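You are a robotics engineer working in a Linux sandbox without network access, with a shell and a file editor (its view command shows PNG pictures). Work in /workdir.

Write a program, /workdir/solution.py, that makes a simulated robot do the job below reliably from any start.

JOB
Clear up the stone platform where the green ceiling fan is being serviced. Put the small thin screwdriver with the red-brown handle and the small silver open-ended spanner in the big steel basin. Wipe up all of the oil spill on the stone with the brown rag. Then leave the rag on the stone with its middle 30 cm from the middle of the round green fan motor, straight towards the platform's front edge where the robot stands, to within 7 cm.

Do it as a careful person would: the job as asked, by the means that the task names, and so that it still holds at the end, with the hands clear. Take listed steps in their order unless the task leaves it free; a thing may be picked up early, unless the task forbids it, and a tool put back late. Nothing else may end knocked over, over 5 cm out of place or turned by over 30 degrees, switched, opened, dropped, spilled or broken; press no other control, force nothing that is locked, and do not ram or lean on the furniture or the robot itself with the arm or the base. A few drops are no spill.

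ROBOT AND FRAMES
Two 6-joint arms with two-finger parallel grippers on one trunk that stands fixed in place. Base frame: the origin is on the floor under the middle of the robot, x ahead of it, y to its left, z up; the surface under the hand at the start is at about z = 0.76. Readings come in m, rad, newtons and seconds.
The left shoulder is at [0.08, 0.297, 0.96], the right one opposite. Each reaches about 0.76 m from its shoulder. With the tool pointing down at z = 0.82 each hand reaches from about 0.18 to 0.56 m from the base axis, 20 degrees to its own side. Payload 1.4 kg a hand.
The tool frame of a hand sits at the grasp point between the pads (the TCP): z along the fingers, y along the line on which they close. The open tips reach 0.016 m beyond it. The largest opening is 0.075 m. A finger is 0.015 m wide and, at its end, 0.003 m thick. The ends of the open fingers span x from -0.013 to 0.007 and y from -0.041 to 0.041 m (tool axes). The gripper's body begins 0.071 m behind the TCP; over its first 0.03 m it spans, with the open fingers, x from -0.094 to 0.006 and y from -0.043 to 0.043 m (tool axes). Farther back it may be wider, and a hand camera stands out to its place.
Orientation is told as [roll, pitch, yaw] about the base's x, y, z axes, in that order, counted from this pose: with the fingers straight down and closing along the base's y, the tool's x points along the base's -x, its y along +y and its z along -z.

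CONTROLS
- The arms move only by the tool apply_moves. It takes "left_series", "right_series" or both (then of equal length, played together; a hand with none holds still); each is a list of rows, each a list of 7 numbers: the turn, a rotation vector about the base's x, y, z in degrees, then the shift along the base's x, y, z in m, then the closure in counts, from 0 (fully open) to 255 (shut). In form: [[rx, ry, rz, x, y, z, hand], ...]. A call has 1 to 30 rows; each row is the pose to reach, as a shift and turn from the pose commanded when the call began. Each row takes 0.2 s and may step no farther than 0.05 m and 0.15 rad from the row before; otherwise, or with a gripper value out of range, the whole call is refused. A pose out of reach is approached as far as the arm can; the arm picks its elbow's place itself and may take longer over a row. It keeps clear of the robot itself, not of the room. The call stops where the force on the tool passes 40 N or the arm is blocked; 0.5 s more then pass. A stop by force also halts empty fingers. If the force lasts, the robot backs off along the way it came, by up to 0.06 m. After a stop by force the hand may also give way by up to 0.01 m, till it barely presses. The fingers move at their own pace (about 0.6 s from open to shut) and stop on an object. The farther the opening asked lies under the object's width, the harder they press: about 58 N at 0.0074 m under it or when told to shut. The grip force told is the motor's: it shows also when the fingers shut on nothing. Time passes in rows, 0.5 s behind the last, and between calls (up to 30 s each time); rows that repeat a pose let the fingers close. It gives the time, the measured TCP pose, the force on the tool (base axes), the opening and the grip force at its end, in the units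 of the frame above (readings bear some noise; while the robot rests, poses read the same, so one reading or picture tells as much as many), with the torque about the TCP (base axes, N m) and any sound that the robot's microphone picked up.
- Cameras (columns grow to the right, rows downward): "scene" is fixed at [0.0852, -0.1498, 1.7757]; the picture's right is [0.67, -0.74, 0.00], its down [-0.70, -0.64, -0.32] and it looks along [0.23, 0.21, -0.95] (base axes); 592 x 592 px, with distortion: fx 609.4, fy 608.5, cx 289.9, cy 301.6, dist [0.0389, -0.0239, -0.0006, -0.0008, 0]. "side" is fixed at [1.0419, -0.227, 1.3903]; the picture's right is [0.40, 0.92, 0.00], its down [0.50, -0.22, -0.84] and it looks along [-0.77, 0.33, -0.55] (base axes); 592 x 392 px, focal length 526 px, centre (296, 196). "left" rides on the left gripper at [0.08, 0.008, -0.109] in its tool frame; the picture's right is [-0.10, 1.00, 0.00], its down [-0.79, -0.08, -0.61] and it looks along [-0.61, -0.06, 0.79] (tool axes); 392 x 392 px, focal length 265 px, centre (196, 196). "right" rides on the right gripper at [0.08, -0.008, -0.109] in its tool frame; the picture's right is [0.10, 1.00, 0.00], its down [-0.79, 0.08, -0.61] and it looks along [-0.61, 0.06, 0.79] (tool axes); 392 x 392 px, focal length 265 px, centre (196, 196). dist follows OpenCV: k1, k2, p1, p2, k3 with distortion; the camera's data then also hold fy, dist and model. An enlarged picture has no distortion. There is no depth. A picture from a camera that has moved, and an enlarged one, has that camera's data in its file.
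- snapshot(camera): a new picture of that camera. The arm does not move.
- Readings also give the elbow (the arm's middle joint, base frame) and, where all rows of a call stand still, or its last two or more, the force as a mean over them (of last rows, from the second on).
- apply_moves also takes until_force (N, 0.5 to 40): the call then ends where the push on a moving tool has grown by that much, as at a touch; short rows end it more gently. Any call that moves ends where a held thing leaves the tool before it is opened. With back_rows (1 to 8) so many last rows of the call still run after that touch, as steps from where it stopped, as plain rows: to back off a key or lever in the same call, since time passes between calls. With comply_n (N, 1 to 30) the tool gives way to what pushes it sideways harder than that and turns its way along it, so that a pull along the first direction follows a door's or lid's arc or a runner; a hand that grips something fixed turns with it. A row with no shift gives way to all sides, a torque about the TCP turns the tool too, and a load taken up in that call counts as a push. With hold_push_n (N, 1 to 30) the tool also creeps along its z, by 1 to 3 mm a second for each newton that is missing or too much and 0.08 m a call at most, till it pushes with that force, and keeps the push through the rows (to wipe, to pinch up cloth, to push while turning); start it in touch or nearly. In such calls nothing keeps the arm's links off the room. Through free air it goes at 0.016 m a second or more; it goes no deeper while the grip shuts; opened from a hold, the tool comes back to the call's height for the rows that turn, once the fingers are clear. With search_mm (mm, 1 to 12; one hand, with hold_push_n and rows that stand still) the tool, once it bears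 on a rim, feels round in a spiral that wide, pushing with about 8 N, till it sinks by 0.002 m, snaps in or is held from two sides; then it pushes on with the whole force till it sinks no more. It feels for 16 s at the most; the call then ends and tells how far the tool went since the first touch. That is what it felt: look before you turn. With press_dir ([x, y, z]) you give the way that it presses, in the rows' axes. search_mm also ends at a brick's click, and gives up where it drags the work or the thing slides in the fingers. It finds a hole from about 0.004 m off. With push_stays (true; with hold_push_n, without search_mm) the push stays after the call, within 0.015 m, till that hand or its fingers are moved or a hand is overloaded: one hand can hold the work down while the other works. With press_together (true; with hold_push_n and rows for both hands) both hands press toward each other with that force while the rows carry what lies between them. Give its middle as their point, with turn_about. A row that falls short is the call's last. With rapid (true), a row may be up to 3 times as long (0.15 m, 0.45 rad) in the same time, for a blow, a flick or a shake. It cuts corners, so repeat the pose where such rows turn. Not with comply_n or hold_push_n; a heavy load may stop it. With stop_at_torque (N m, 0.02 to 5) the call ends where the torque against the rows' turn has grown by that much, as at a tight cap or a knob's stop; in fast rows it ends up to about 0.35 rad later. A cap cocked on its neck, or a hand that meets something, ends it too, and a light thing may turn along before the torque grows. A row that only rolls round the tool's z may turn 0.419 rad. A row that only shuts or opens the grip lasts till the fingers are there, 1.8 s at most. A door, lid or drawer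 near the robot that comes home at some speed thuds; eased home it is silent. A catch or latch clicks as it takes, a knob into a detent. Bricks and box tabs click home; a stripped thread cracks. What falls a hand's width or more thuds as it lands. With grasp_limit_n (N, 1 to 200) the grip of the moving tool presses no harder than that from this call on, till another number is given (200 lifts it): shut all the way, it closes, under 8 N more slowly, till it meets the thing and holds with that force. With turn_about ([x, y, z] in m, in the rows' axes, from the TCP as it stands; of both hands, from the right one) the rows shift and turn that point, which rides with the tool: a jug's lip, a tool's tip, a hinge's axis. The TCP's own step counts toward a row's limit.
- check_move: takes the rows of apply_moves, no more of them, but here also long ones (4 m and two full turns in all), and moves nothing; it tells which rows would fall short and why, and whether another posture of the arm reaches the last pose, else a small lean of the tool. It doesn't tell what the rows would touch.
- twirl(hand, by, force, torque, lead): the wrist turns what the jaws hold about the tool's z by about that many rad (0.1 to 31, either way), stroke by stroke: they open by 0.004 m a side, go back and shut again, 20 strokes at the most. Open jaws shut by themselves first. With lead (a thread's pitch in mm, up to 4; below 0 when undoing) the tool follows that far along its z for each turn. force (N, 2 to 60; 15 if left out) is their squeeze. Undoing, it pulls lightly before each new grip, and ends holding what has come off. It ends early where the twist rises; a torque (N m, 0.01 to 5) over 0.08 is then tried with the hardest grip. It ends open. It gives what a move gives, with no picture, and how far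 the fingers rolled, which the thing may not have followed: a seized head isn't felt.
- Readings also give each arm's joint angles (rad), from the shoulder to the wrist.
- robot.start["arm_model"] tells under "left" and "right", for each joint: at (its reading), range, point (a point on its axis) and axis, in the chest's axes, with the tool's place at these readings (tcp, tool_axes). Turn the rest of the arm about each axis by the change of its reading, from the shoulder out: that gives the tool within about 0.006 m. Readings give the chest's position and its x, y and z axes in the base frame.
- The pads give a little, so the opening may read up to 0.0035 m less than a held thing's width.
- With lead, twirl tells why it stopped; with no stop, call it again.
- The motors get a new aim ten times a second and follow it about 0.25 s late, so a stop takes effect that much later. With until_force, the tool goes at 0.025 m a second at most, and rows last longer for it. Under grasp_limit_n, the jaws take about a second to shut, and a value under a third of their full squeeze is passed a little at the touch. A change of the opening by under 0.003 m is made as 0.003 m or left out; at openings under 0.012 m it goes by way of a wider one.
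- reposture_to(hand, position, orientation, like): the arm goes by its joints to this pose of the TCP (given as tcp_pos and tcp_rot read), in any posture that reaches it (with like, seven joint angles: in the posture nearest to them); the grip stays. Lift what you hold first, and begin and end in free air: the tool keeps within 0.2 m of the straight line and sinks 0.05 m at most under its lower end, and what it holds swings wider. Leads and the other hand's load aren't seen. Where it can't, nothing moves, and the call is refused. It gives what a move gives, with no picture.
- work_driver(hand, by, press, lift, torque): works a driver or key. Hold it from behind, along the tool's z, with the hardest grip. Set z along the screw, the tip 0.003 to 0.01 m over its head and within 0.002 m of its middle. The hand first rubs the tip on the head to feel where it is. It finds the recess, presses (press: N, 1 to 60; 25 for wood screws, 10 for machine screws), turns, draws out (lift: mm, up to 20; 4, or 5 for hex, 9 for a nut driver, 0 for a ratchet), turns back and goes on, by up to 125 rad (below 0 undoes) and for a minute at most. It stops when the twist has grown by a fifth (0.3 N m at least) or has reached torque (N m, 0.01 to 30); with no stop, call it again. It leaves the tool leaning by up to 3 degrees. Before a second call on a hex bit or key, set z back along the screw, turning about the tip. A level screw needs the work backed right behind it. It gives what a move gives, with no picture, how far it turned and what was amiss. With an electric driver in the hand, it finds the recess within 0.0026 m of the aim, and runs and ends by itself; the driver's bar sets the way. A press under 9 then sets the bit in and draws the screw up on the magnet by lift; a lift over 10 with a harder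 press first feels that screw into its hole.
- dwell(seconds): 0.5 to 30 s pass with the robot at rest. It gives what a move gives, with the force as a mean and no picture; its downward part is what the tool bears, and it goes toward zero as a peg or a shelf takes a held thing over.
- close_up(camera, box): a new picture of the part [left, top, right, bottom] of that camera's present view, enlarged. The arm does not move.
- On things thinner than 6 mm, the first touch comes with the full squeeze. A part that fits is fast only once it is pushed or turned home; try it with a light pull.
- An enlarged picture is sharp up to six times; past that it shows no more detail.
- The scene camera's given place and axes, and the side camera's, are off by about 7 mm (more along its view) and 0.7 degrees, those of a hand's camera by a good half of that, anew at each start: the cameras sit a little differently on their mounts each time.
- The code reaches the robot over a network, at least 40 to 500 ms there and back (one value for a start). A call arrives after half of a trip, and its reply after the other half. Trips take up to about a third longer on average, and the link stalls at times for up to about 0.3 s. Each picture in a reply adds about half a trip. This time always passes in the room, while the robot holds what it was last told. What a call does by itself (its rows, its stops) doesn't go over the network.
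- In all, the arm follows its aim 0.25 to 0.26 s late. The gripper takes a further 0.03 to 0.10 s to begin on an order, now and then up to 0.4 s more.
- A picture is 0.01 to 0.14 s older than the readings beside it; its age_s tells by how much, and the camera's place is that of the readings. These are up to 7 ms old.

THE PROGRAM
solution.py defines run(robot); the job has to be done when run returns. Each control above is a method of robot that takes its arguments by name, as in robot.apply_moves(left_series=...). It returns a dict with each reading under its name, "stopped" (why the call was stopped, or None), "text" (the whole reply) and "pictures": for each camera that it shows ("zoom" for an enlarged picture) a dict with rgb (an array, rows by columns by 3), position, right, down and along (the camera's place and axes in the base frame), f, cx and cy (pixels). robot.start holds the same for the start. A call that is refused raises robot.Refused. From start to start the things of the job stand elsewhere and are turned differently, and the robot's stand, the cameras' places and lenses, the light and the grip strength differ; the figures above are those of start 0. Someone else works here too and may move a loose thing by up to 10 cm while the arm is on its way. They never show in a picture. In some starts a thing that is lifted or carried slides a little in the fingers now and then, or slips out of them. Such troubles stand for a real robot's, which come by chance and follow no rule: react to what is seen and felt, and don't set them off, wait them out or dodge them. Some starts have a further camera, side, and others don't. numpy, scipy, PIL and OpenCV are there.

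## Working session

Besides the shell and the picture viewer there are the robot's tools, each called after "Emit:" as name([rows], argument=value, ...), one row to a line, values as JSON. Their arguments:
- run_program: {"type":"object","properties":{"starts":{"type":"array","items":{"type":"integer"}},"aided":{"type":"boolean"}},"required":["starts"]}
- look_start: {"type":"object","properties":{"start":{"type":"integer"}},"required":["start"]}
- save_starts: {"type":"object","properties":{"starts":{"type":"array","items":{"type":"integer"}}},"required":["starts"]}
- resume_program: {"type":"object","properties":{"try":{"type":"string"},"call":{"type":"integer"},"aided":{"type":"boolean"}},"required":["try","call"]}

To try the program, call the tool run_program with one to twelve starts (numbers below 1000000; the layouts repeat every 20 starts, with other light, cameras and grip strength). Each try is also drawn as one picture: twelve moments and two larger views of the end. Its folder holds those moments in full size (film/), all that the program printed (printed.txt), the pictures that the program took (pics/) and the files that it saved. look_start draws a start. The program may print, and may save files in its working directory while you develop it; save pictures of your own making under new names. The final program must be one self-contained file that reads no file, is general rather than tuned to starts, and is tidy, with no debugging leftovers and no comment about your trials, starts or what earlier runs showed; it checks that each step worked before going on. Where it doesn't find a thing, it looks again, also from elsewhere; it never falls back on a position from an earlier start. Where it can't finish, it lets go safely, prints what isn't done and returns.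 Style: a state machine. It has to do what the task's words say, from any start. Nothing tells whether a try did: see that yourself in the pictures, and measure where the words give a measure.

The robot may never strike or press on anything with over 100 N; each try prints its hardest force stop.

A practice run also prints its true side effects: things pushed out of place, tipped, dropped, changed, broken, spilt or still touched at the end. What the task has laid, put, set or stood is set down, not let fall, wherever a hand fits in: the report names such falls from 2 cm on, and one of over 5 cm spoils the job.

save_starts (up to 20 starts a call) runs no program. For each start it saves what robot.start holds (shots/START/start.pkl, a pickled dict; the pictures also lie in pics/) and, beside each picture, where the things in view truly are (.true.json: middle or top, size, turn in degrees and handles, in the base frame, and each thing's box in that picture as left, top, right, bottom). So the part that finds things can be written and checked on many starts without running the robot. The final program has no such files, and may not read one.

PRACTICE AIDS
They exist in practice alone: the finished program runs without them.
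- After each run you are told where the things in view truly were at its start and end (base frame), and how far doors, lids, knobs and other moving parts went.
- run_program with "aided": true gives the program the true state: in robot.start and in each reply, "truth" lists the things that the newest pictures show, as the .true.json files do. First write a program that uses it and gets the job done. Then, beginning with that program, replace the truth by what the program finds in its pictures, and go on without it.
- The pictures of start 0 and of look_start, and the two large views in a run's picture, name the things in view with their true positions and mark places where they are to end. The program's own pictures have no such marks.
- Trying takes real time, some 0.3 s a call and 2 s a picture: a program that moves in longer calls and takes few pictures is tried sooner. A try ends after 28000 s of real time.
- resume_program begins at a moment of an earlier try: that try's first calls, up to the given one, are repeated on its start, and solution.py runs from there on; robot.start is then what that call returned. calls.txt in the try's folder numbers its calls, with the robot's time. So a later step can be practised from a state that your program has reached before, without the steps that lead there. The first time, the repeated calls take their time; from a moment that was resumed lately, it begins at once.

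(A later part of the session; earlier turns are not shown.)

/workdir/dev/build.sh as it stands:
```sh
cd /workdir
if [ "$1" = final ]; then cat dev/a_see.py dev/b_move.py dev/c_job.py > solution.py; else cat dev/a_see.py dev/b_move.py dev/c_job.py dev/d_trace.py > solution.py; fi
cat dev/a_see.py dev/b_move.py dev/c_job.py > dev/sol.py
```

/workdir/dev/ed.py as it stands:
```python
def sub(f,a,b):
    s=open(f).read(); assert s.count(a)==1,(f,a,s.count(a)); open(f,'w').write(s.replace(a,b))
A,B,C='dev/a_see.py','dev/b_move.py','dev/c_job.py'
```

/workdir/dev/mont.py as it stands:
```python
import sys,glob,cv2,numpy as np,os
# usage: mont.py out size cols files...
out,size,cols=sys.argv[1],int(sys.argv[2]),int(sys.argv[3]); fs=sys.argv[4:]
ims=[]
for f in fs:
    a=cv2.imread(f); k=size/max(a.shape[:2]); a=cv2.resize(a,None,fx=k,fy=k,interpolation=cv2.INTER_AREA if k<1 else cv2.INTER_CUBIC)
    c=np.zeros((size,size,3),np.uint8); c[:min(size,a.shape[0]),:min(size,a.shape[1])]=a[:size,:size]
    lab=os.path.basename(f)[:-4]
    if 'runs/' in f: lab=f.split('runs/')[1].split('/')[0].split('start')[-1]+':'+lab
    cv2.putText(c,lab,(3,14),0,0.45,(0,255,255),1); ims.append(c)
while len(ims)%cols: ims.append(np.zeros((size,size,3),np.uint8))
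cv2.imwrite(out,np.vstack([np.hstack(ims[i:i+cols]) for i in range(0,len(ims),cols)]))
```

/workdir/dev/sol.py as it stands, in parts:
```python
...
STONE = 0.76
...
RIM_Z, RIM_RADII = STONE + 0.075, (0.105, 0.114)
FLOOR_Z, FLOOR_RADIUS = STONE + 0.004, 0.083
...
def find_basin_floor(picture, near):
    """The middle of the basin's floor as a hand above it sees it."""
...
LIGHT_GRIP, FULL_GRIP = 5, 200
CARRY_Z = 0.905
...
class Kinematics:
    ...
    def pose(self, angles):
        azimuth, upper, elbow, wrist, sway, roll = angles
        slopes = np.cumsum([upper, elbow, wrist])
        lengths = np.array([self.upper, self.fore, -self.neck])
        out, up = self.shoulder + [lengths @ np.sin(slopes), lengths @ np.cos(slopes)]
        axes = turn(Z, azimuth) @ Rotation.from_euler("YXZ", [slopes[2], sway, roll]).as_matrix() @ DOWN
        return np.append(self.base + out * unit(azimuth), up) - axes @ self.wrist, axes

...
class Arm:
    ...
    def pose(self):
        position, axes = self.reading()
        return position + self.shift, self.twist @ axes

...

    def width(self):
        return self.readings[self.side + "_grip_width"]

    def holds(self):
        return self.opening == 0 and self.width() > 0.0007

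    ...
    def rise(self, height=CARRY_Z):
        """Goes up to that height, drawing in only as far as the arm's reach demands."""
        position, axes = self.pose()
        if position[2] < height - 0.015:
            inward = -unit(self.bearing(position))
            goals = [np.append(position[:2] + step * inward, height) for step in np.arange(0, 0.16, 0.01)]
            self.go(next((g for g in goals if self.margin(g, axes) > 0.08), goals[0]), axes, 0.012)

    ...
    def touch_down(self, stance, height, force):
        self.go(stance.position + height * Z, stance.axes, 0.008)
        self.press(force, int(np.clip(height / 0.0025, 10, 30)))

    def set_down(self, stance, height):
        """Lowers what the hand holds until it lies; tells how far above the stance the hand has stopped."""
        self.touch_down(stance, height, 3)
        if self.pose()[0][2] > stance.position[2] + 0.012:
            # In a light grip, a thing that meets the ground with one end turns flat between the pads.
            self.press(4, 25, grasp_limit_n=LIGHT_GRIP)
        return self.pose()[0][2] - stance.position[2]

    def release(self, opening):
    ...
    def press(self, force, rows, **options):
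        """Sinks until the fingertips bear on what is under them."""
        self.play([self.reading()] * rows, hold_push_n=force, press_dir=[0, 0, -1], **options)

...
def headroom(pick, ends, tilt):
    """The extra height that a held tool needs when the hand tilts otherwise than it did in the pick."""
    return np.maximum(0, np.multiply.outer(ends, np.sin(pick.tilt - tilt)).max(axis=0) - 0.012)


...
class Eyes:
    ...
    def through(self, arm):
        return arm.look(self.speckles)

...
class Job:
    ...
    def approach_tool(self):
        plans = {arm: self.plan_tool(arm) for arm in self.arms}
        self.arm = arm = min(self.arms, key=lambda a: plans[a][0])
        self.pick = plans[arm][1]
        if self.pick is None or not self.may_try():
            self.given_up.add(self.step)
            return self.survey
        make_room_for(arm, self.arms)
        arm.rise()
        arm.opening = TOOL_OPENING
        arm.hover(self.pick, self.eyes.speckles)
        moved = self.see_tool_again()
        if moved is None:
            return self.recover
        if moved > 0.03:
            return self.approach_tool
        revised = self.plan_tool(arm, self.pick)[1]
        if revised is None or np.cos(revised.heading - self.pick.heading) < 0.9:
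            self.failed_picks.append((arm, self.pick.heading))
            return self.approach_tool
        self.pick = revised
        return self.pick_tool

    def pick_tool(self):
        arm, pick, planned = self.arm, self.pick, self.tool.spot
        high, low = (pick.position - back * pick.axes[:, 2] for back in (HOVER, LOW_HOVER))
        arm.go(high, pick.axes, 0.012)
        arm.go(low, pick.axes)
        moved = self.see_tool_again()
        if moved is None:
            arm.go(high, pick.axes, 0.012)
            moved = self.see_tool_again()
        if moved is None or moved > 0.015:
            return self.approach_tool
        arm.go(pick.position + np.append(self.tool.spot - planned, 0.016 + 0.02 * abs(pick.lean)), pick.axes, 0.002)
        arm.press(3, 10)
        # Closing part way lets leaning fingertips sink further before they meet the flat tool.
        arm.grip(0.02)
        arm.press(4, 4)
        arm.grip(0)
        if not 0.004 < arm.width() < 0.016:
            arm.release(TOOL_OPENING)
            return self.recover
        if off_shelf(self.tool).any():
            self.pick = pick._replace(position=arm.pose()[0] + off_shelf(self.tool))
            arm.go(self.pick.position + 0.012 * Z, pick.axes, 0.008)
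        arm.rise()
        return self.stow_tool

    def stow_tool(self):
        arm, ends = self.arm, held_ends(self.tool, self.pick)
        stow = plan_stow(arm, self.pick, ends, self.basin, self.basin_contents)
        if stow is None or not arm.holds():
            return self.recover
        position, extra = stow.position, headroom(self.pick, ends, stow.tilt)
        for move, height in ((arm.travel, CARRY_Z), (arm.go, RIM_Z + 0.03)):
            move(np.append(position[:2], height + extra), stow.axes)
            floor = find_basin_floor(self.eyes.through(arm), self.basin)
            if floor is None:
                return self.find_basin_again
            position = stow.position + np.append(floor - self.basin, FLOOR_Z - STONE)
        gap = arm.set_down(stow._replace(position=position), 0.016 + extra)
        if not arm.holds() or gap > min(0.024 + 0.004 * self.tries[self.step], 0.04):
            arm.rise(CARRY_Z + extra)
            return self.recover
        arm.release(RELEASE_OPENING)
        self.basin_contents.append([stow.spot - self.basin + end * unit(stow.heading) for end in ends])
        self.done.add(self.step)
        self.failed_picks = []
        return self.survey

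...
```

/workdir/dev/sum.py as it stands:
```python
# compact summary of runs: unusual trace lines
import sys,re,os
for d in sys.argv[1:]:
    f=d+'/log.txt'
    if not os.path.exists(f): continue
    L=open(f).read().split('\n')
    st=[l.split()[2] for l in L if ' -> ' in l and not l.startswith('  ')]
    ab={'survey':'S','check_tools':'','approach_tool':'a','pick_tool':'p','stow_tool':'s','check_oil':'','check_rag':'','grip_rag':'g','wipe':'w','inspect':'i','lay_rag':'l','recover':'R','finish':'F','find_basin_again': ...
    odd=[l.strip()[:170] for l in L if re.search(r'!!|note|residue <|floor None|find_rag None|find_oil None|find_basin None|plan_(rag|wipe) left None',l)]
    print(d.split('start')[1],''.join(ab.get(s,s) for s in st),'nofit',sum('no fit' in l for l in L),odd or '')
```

Emit:
run_program(starts=[17,18,16,1,15,8], aided=true)

```text
start 17: the program ran to its end; ended at 179 s after 112 calls; force stops 0; side effects: none; picture: runs/019_start17/film.png
truly, at the start (base frame, m): small spanner middle [0.577, 0.17, 0.762], turned 72.0 degrees; steel basin middle [0.39, -0.08, 0.797], turned -90.0 degrees; small screwdriver middle [0.47, 0.101, 0.765], turned -50.0 degrees; brown rag middle [0.717, 0.1, 0.774], its own corners [[0.65, 0.193, 0.761], [0.646, 0.043, 0.761], [0.764, 0.049, 0.761], [0.797, 0.115, 0.761]], 45% lying open; platform middle top [0.6, 0.3, 0.76], turned -90.0 degrees; pry bar middle [0.558, -0.237, 0.767], turned -162.0 degrees; red pliers handle middle [0.668, -0.203, 0.773], turned to -0.0 degrees (shut 0.0, open 32.0); red pliers middle [0.66, -0.18, 0.77], turned -179.0 degrees; blue pliers handle middle [0.686, -0.14, 0.766], turned to 0.0 degrees (shut 0.0, open 32.0); blue pliers middle [0.671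, -0.128, 0.766], turned -159.0 degrees; wire connector middle [0.785, -0.155, 0.772], turned -90.0 degrees; old bearing middle [0.781, -0.125, 0.769], turned -90.0 degrees; hex nut middle [0.804, -0.167, 0.767], turned -65.0 degrees; empty sack middle [0.795, -0.486, 0.775], its own corners [[0.621, -0.368, 0.763], [0.633, -0.616, 0.76], [0.952, -0.645, 0.761], [0.983, -0.388, 0.772]], 72% lying open
truly, at the end (base frame, m): small spanner middle [0.407, -0.083, 0.772], turned 73.0 degrees; steel basin middle [0.39, -0.08, 0.797], turned -90.0 degrees; small screwdriver middle [0.388, -0.111, 0.769], turned -46.0 degrees; brown rag middle [0.717, 0.1, 0.774], its own corners [[0.65, 0.193, 0.761], [0.646, 0.043, 0.761], [0.764, 0.049, 0.761], [0.797, 0.115, 0.761]], 45% lying open; platform middle top [0.6, 0.3, 0.76], turned -90.0 degrees; steel parts dish middle [0.37, -0.67, 0.781], turned -90.0 degrees; grease tin middle [0.41, -0.83, 0.776], turned -90.0 degrees; dusting brush middle [0.29, -0.89, 0.768], turned 82.0 degrees
truly, parts that move: red pliers handle turns from 0 (shut) to 32 (open) degrees: -0 at the start, -0 to -0 on the way, -0 at the end; blue pliers handle turns from 0 (shut) to 32 (open) degrees: 0 at the start, 0 to 0 on the way, 0 at the end; green motor shaft turns from 0 (shut) to 360 (open) degrees: -0 at the start, -0 to -0 on the way, -0 at the end
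staged [0.472 0.015] 256
Not done: the oil is not all wiped up; the rag does not lie 30 cm in front of the motor.

start 18: the program ran to its end; ended at 190 s after 131 calls; force stops 0; side effects: none; picture: runs/019_start18/film.png
truly, at the start (base frame, m): small spanner middle [0.57, -0.054, 0.762], turned 61.0 degrees; steel basin middle [0.39, -0.13, 0.797], turned -90.0 degrees; small screwdriver middle [0.309, 0.083, 0.765], turned 147.0 degrees; brown rag middle [0.717, 0.049, 0.774], its own corners [[0.65, 0.143, 0.761], [0.646, -0.008, 0.761], [0.764, -0.002, 0.761], [0.797, 0.065, 0.761]], 45% lying open; platform middle top [0.6, 0.25, 0.76], turned -90.0 degrees; pry bar middle [0.558, -0.288, 0.767], turned -162.0 degrees
truly, at the end (base frame, m): small spanner middle [0.41, -0.137, 0.766], turned 76.0 degrees; steel basin middle [0.386, -0.131, 0.797], turned -91.0 degrees; small screwdriver middle [0.372, -0.101, 0.769], turned 72.0 degrees; brown rag middle [0.717, 0.049, 0.774], its own corners [[0.65, 0.143, 0.761], [0.646, -0.008, 0.761], [0.764, -0.002, 0.761], [0.797, 0.065, 0.761]], 45% lying open; platform middle top [0.6, 0.25, 0.76], turned -90.0 degrees; steel parts dish middle [0.37, -0.72, 0.781], turned -90.0 degrees; pry bar middle [0.558, -0.288, 0.767], turned -162.0 degrees
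truly, parts that move: parts case latch turns from 0 (shut) to 90 (open) degrees: -0 at the start, -0 to -0 on the way, -0 at the end; second middle drawer unit drawer slides from 0 (shut) to 455 (open) mm: 0 at the start, 0 to 0 on the way, 0 at the end; blue pliers handle turns from 0 (shut) to 32 (open) degrees: 0 at the start, 0 to 0 on the way, 0 at the end; third middle drawer unit drawer slides from 0 (shut) to 455 (open) mm: 0 at the start, 0 to 0 on the way, 0 at the end; red pliers handle turns from 0 (shut) to 32 (open) degrees: -0 at the start, -0 to -0 on the way, -0 at the end; parts case lid turns from 0 (shut) to 115 (open) degrees: -0 at the start, -0 to -0 on the way, -0 at the end
staged [0.382 0.033] 133
Not done: the oil is not all wiped up; the rag does not lie 30 cm in front of the motor.

start 16: the program ran to its end; ended at 223 s after 132 calls; force stops 0; side effects: small screwdriver on the floor; picture: runs/019_start16/film.png
truly, at the start (base frame, m): small spanner middle [0.55, 0.093, 0.762], turned -101.0 degrees; steel basin middle [0.39, -0.08, 0.797], turned -90.0 degrees; small screwdriver middle [0.325, 0.303, 0.765], turned 66.0 degrees; brown rag middle [0.717, 0.1, 0.774], its own corners [[0.65, 0.193, 0.761], [0.646, 0.043, 0.761], [0.764, 0.049, 0.761], [0.797, 0.115, 0.761]], 45% lying open; platform middle top [0.6, 0.3, 0.76], turned -90.0 degrees; pry bar middle [0.558, -0.237, 0.767], turned -162.0 degrees; red pliers handle middle [0.668, -0.203, 0.773], turned to -0.0 degrees (shut 0.0, open 32.0); red pliers middle [0.66, -0.18, 0.77], turned -179.0 degrees; blue pliers handle middle [0.686, -0.14, 0.766], turned to 0.0 degrees (shut 0.0, open 32.0); blue pliers middle [0.671, -0.128, 0.766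], turned -159.0 degrees; wire connector middle [0.785, -0.155, 0.772], turned -90.0 degrees; old bearing middle [0.781, -0.125, 0.769], turned -90.0 degrees; hex nut middle [0.804, -0.167, 0.767], turned -65.0 degrees
truly, at the end (base frame, m): small spanner middle [0.404, -0.093, 0.766], turned -135.0 degrees; steel basin middle [0.39, -0.08, 0.797], turned -90.0 degrees; small screwdriver middle [-0.071, 0.292, 0.005], turned 113.0 degrees; brown rag middle [0.717, 0.1, 0.774], its own corners [[0.65, 0.193, 0.761], [0.646, 0.043, 0.761], [0.764, 0.049, 0.761], [0.797, 0.115, 0.761]], 45% lying open; platform middle top [0.6, 0.3, 0.76], turned -90.0 degrees; steel parts dish middle [0.37, -0.67, 0.781], turned -90.0 degrees; grease tin middle [0.41, -0.83, 0.776], turned -90.0 degrees; dusting brush middle [0.29, -0.89, 0.768], turned 82.0 degrees
truly, parts that move: red pliers handle turns from 0 (shut) to 32 (open) degrees: -0 at the start, -0 to -0 on the way, -0 at the end; blue pliers handle turns from 0 (shut) to 32 (open) degrees: 0 at the start, 0 to 0 on the way, 0 at the end
staged [0.228 0.258] 201
Not done: the screwdriver is not in the basin; the oil is not all wiped up; the rag does not lie 30 cm in front of the motor.

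start 1: the program ran to its end; ended at 203 s after 119 calls; force stops 0; side effects: none; picture: runs/019_start1/film.png
truly, at the start (base frame, m): small spanner middle [0.387, 0.129, 0.762], turned 106.0 degrees; steel basin middle [0.29, -0.13, 0.797], turned -90.0 degrees; small screwdriver middle [0.285, 0.084, 0.765], turned 108.0 degrees; brown rag middle [0.617, 0.05, 0.774], its own corners [[0.55, 0.143, 0.761], [0.546, -0.008, 0.761], [0.664, -0.002, 0.761], [0.697, 0.065, 0.761]], 45% lying open; platform middle top [0.5, 0.25, 0.76], turned -90.0 degrees; pry bar middle [0.458, -0.288, 0.767], turned -162.0 degrees; blue pliers middle [0.571, -0.178, 0.766], turned -159.0 degrees; red pliers middle [0.56, -0.23, 0.77], turned -179.0 degrees; blue pliers handle middle [0.586, -0.19, 0.766], turned to 0.0 degrees (shut 0.0, open 32.0); red pliers handle middle [0.568, -0.253, 0.773], turned to -0.0 degrees (shut 0.0, open 32.0)
truly, at the end (base frame, m): small spanner middle [0.281, -0.125, 0.772], turned 75.0 degrees; steel basin middle [0.29, -0.129, 0.797], turned -90.0 degrees; small screwdriver middle [0.314, -0.148, 0.769], turned 14.0 degrees; brown rag middle [0.617, 0.05, 0.774], its own corners [[0.55, 0.143, 0.761], [0.546, -0.008, 0.761], [0.664, -0.002, 0.761], [0.697, 0.065, 0.761]], 45% lying open; platform middle top [0.5, 0.25, 0.76], turned -90.0 degrees; steel parts dish middle [0.27, -0.72, 0.781], turned -90.0 degrees; pry bar middle [0.458, -0.288, 0.767], turned -162.0 degrees; grease tin middle [0.31, -0.88, 0.776], turned -90.0 degrees
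truly, parts that move: blue pliers handle turns from 0 (shut) to 32 (open) degrees: 0 at the start, 0 to 0 on the way, 0 at the end; red pliers handle turns from 0 (shut) to 32 (open) degrees: -0 at the start, -0 to -0 on the way, -0 at the end; parts case latch turns from 0 (shut) to 90 (open) degrees: -0 at the start, -0 to -0 on the way, -0 at the end; parts case lid turns from 0 (shut) to 115 (open) degrees: -0 at the start, -0 to -0 on the way, -0 at the end; green motor shaft turns from 0 (shut) to 360 (open) degrees: -0 at the start, -0 to -0 on the way, -0 at the end
staged [0.211 0.124] 158
Not done: the oil is not all wiped up; the rag does not lie 30 cm in front of the motor.

start 15: the program ran to its end; ended at 165 s after 108 calls; force stops 0; side effects: none; picture: runs/019_start15/film.png
truly, at the start (base frame, m): small spanner middle [0.414, 0.047, 0.762], turned 154.0 degrees; steel basin middle [0.29, -0.18, 0.797], turned -90.0 degrees; small screwdriver middle [0.293, 0.002, 0.765], turned -119.0 degrees; brown rag middle [0.617, 0.0, 0.774], its own corners [[0.55, 0.093, 0.761], [0.546, -0.058, 0.761], [0.664, -0.052, 0.761], [0.697, 0.015, 0.761]], 45% lying open; platform middle top [0.5, 0.2, 0.76], turned -90.0 degrees; pry bar middle [0.458, -0.338, 0.767], turned -162.0 degrees; blue pliers middle [0.571, -0.228, 0.766], turned -159.0 degrees
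truly, at the end (base frame, m): small spanner middle [0.276, -0.166, 0.774], turned 59.0 degrees; steel basin middle [0.29, -0.18, 0.797], turned -90.0 degrees; small screwdriver middle [0.286, -0.161, 0.769], turned 121.0 degrees; brown rag middle [0.617, 0.0, 0.774], its own corners [[0.55, 0.093, 0.761], [0.546, -0.058, 0.761], [0.664, -0.052, 0.761], [0.697, 0.015, 0.761]], 45% lying open; platform middle top [0.5, 0.2, 0.76], turned -90.0 degrees; steel parts dish middle [0.27, -0.77, 0.781], turned -90.0 degrees; pry bar middle [0.458, -0.338, 0.767], turned -162.0 degrees
truly, parts that move: blue pliers handle turns from 0 (shut) to 32 (open) degrees: 0 at the start, 0 to 0 on the way, 0 at the end; red pliers handle turns from 0 (shut) to 32 (open) degrees: -0 at the start, -0 to -0 on the way, -0 at the end; green motor shaft turns from 0 (shut) to 360 (open) degrees: -0 at the start, -0 to -0 on the way, -0 at the end
staged [0.212 0.05 ] 159
Not done: the oil is not all wiped up; the rag does not lie 30 cm in front of the motor.

start 8: the program ran to its end; ended at 185 s after 109 calls; force stops 0; side effects: none; picture: runs/019_start8/film.png
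truly, at the start (base frame, m): small spanner middle [0.458, -0.131, 0.762], turned -92.0 degrees; steel basin middle [0.29, -0.18, 0.797], turned -90.0 degrees; small screwdriver middle [0.322, 0.042, 0.765], turned 138.0 degrees; brown rag middle [0.617, 0.0, 0.774], its own corners [[0.55, 0.093, 0.761], [0.546, -0.058, 0.761], [0.664, -0.052, 0.761], [0.697, 0.015, 0.761]], 45% lying open; platform middle top [0.5, 0.2, 0.76], turned -90.0 degrees; pry bar middle [0.458, -0.338, 0.767], turned -162.0 degrees; red pliers handle middle [0.568, -0.303, 0.773], turned to -0.0 degrees (shut 0.0, open 32.0); red pliers middle [0.56, -0.28, 0.77], turned -179.0 degrees
truly, at the end (base frame, m): small spanner middle [0.305, -0.19, 0.773], turned -135.0 degrees; steel basin middle [0.287, -0.179, 0.797], turned -90.0 degrees; small screwdriver middle [0.286, -0.195, 0.769], turned -91.0 degrees; brown rag middle [0.617, 0.0, 0.774], its own corners [[0.55, 0.093, 0.761], [0.546, -0.058, 0.761], [0.664, -0.052, 0.761], [0.697, 0.015, 0.761]], 45% lying open; platform middle top [0.5, 0.2, 0.76], turned -90.0 degrees; steel parts dish middle [0.27, -0.77, 0.781], turned -90.0 degrees; pry bar middle [0.458, -0.338, 0.767], turned -162.0 degrees; parts case latch middle [0.357, 0.816, 0.81], turned to -0.0 degrees (shut 0.0, open 90.0); new bearing middle [0.305, 0.885, 0.769], turned -90.0 degrees; red pliers handle middle [0.568, -0.303, 0.773], turned to -0.0 degrees (shut 0.0, open 32.0)
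truly, parts that move: red pliers handle turns from 0 (shut) to 32 (open) degrees: -0 at the start, -0 to -0 on the way, -0 at the end; parts case latch turns from 0 (shut) to 90 (open) degrees: -0 at the start, -0 to -0 on the way, -0 at the end; blue pliers handle turns from 0 (shut) to 32 (open) degrees: 0 at the start, 0 to 0 on the way, 0 at the end; parts case lid turns from 0 (shut) to 115 (open) degrees: -0 at the start, -0 to -0 on the way, -0 at the end
staged [0.234 0.002] 112
Not done: the oil is not all wiped up; the rag does not lie 30 cm in front of the motor.
```

```bash
cd /workdir && python3 dev/sum.py runs/019* | cut -c1-120; grep -v "look \|plan_" runs/019_start16/log.txt | cut -c1-130 | sed -n '5,32p'; grep "plan_" runs/019_start16/log.txt | awk '/0.228, 0.258|0.23.*0.26/' | tail -3; ls runs/019_start16/pics/*.png | awk -F/ '{print $4}' | head -24 | tr '\n' ' '
```

```text
1 SapSapapsSapsSF nofit 2 
15 SapSapsSapsSF nofit 1 ["note [0.254, 0.764, 0.968] ['left hand out of reach, approached as far as the arm can: row 7 
16 SapaRSapSapsSF nofit 0 ["note [0.229, 0.26, 0.77] ['heard: thud']"]
17 SapSapsSapsSF nofit 0 
18 SapSapapsSapsSF nofit 1 ["note [0.256, 0.763, 0.967] ['left hand out of reach, approached as far as the arm can: row 
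8 SapSapsSapsSF nofit 2 ["note [0.315, 0.705, 0.974] ['left hand out of reach, approached as far as the arm can: row 6 (
    find_screwdriver Tool([0.319, 0.28],66)
17.5 cpu4 approach_tool -> pick_tool
    find_screwdriver None
    find_screwdriver None
24.6 cpu4 pick_tool -> approach_tool
    find_screwdriver None
32.9 cpu5 approach_tool -> recover
32.9 cpu5 recover -> survey
    find_basin [0.396, -0.076]
37.1 cpu7 survey -> check_tools
    find_screwdriver Tool([0.281, 0.243],67)
37.1 cpu7 check_tools -> approach_tool
    find_screwdriver Tool([0.281, 0.243],67)
51.0 cpu8 approach_tool -> pick_tool
    find_screwdriver Tool([0.281, 0.242],67)
      press left tips [0.281, 0.242, 0.758] F [-0.7, 1.4, 3.0] w 0.036
      grip left tips [0.28, 0.243, 0.757] F [-0.2, 1.2, 0.7] w 0.02
      press left tips [0.281, 0.242, 0.754] F [-1.8, 1.4, 8.9] w 0.02
      grip left tips [0.283, 0.241, 0.754] F [-0.1, 0.5, 7.8] w 0.0084
65.8 cpu8 pick_tool -> stow_tool
    find_spanner Tool([0.548, 0.094],79)
      press left tips [0.23, 0.26, 0.77] F [-0.3, -1.3, 1.3] w 0.0084
      note [0.229, 0.26, 0.77] ['heard: thud']
      grip left tips [0.229, 0.26, 0.77] F [-0.7, -1.1, 0.9] w 0.0354
    find_basin [0.396, -0.076]
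92.1 cpu22 survey -> check_tools
    find_screwdriver None
    find_screwdriver None
    plan_pick left St(c145 [0.228, 0.258] h257 t4 l-10 a-0.018)
    plan_pick left St(c79 [0.228, 0.258] h67 t-24 l0 a0.018)
    plan_pick right St(c157 [0.228, 0.258] h77 t28 l10 a0.018)
000_left.png 000_right.png 000_scene.png 000_side.png 005_zoom.png 006_zoom.png 007_zoom.png 008_zoom.png 012_left.png 016_left.png 019_left.png 023_left.png 028_left.png 031_left.png 035_zoom.png 036_zoom.png 037_zoom.png 038_zoom.png 042_left.png 045_left.png 049_left.png 061_left.png 069_zoom.png 070_zoom.png 
```

```bash
cd /workdir && grep -h -B2 "note" runs/019_start{15,18,8}/log.txt | cut -c1-290; grep -c "note" runs/01[4-8]*/log.txt | grep -v ":0"; python3 dev/mont.py dev/v.png 392 3 runs/019_start16/pics/061_left.png runs/019_start16/pics/069_zoom.png runs/019_start16/pics/070_zoom.png
```

```text
      press right tips [0.21, 0.052, 0.771] F [-1.2, -2.4, 3.9] w 0.009
      grip right tips [0.21, 0.052, 0.772] F [0.4, -0.4, 1.1] w 0.036
      note [0.254, 0.764, 0.968] ['left hand out of reach, approached as far as the arm can: row 7 (row 7: joint 4 at its end (1 is at the shoulder); short by 0.033 m and 0.07 rad)']
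--
      press right tips [0.385, 0.033, 0.757] F [-1.6, -1.9, 6.7] w 0.0098
      grip right tips [0.388, 0.04, 0.758] F [-2.0, -2.2, 7.0] w 0.0358
      note [0.256, 0.763, 0.967] ['left hand out of reach, approached as far as the arm can: row 7 (row 7: joint 4 at its end (1 is at the shoulder); short by 0.026 m and 0.052 rad)']
--
      press right tips [0.229, 0.006, 0.767] F [-1.8, -0.5, 6.3] w 0.0094
      grip right tips [0.235, 0.015, 0.769] F [-1.4, 0.2, 5.8] w 0.0354
      note [0.315, 0.705, 0.974] ['left hand out of reach, approached as far as the arm can: row 6 (row 6: joint 4 at its end (1 is at the shoulder); short by 0.019 m and 0.035 rad)']
```

View /workdir/dev/v.png

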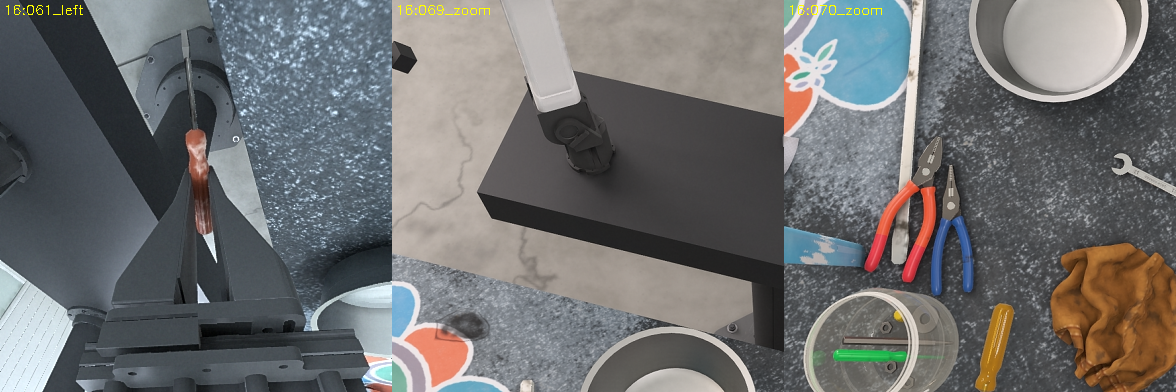

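```bash
cd /workdir && python3 - <<'E'
exec(open('dev/ed.py').read())
sub(B,'''        """Lowers what the hand holds until it lies; tells how far above the stance the hand has stopped."""
        self.touch_down(stance, height, 3)
        if self.pose()[0][2] > stance.position[2] + 0.012:
            # In a light grip, a thing that meets the ground with one end turns flat between the pads.
            self.press(4, 25, grasp_limit_n=LIGHT_GRIP)
        return self.pose()[0][2] - stance.position[2]
''','''        """Lowers what the hand holds. In a light grip, a thing that lands on one end turns flat between the pads."""
        self.touch_down(stance, height, 3)
        self.press(4, int(np.clip(8 + self.height_above(stance) / 0.003, 8, 30)), grasp_limit_n=LIGHT_GRIP)
''')
sub(B,'''    def width(self):''','''    def height_above(self, stance):
        return self.pose()[0][2] - stance.position[2]

    def width(self):''')
sub(C,'''        if moved is None or moved > 0.015:
            return self.approach_tool
''','''        if moved is None:
            return self.recover
        if moved > 0.015:
            return self.approach_tool
''')
s=open(C).read(); i=s.index("        position, extra = stow.position,"); j=s.index("            arm.rise(CARRY_Z + extra)")
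open(C,'w').write(s[:i]+'''        planned, extra = stow.position, headroom(self.pick, ends, stow.tilt)
        for move, height in ((arm.travel, CARRY_Z), (arm.go, RIM_Z + 0.03)):
            move(np.append(stow.position[:2], height + extra), stow.axes)
            floor = find_basin_floor(self.eyes.through(arm), self.basin)
            if floor is None:
                return self.find_basin_again
            stow = stow._replace(position=planned + np.append(floor - self.basin, FLOOR_Z - STONE))
        arm.set_down(stow, 0.016 + extra)
        if not arm.holds() or arm.height_above(stow) > min(0.024 + 0.004 * self.tries[self.step], 0.04):
'''+s[j:])
E
sh dev/build.sh; awk 'length>120{print FILENAME": "FNR": "length}' dev/[abc]_*.py
```

```text
dev/c_job.py: 239: 121
```

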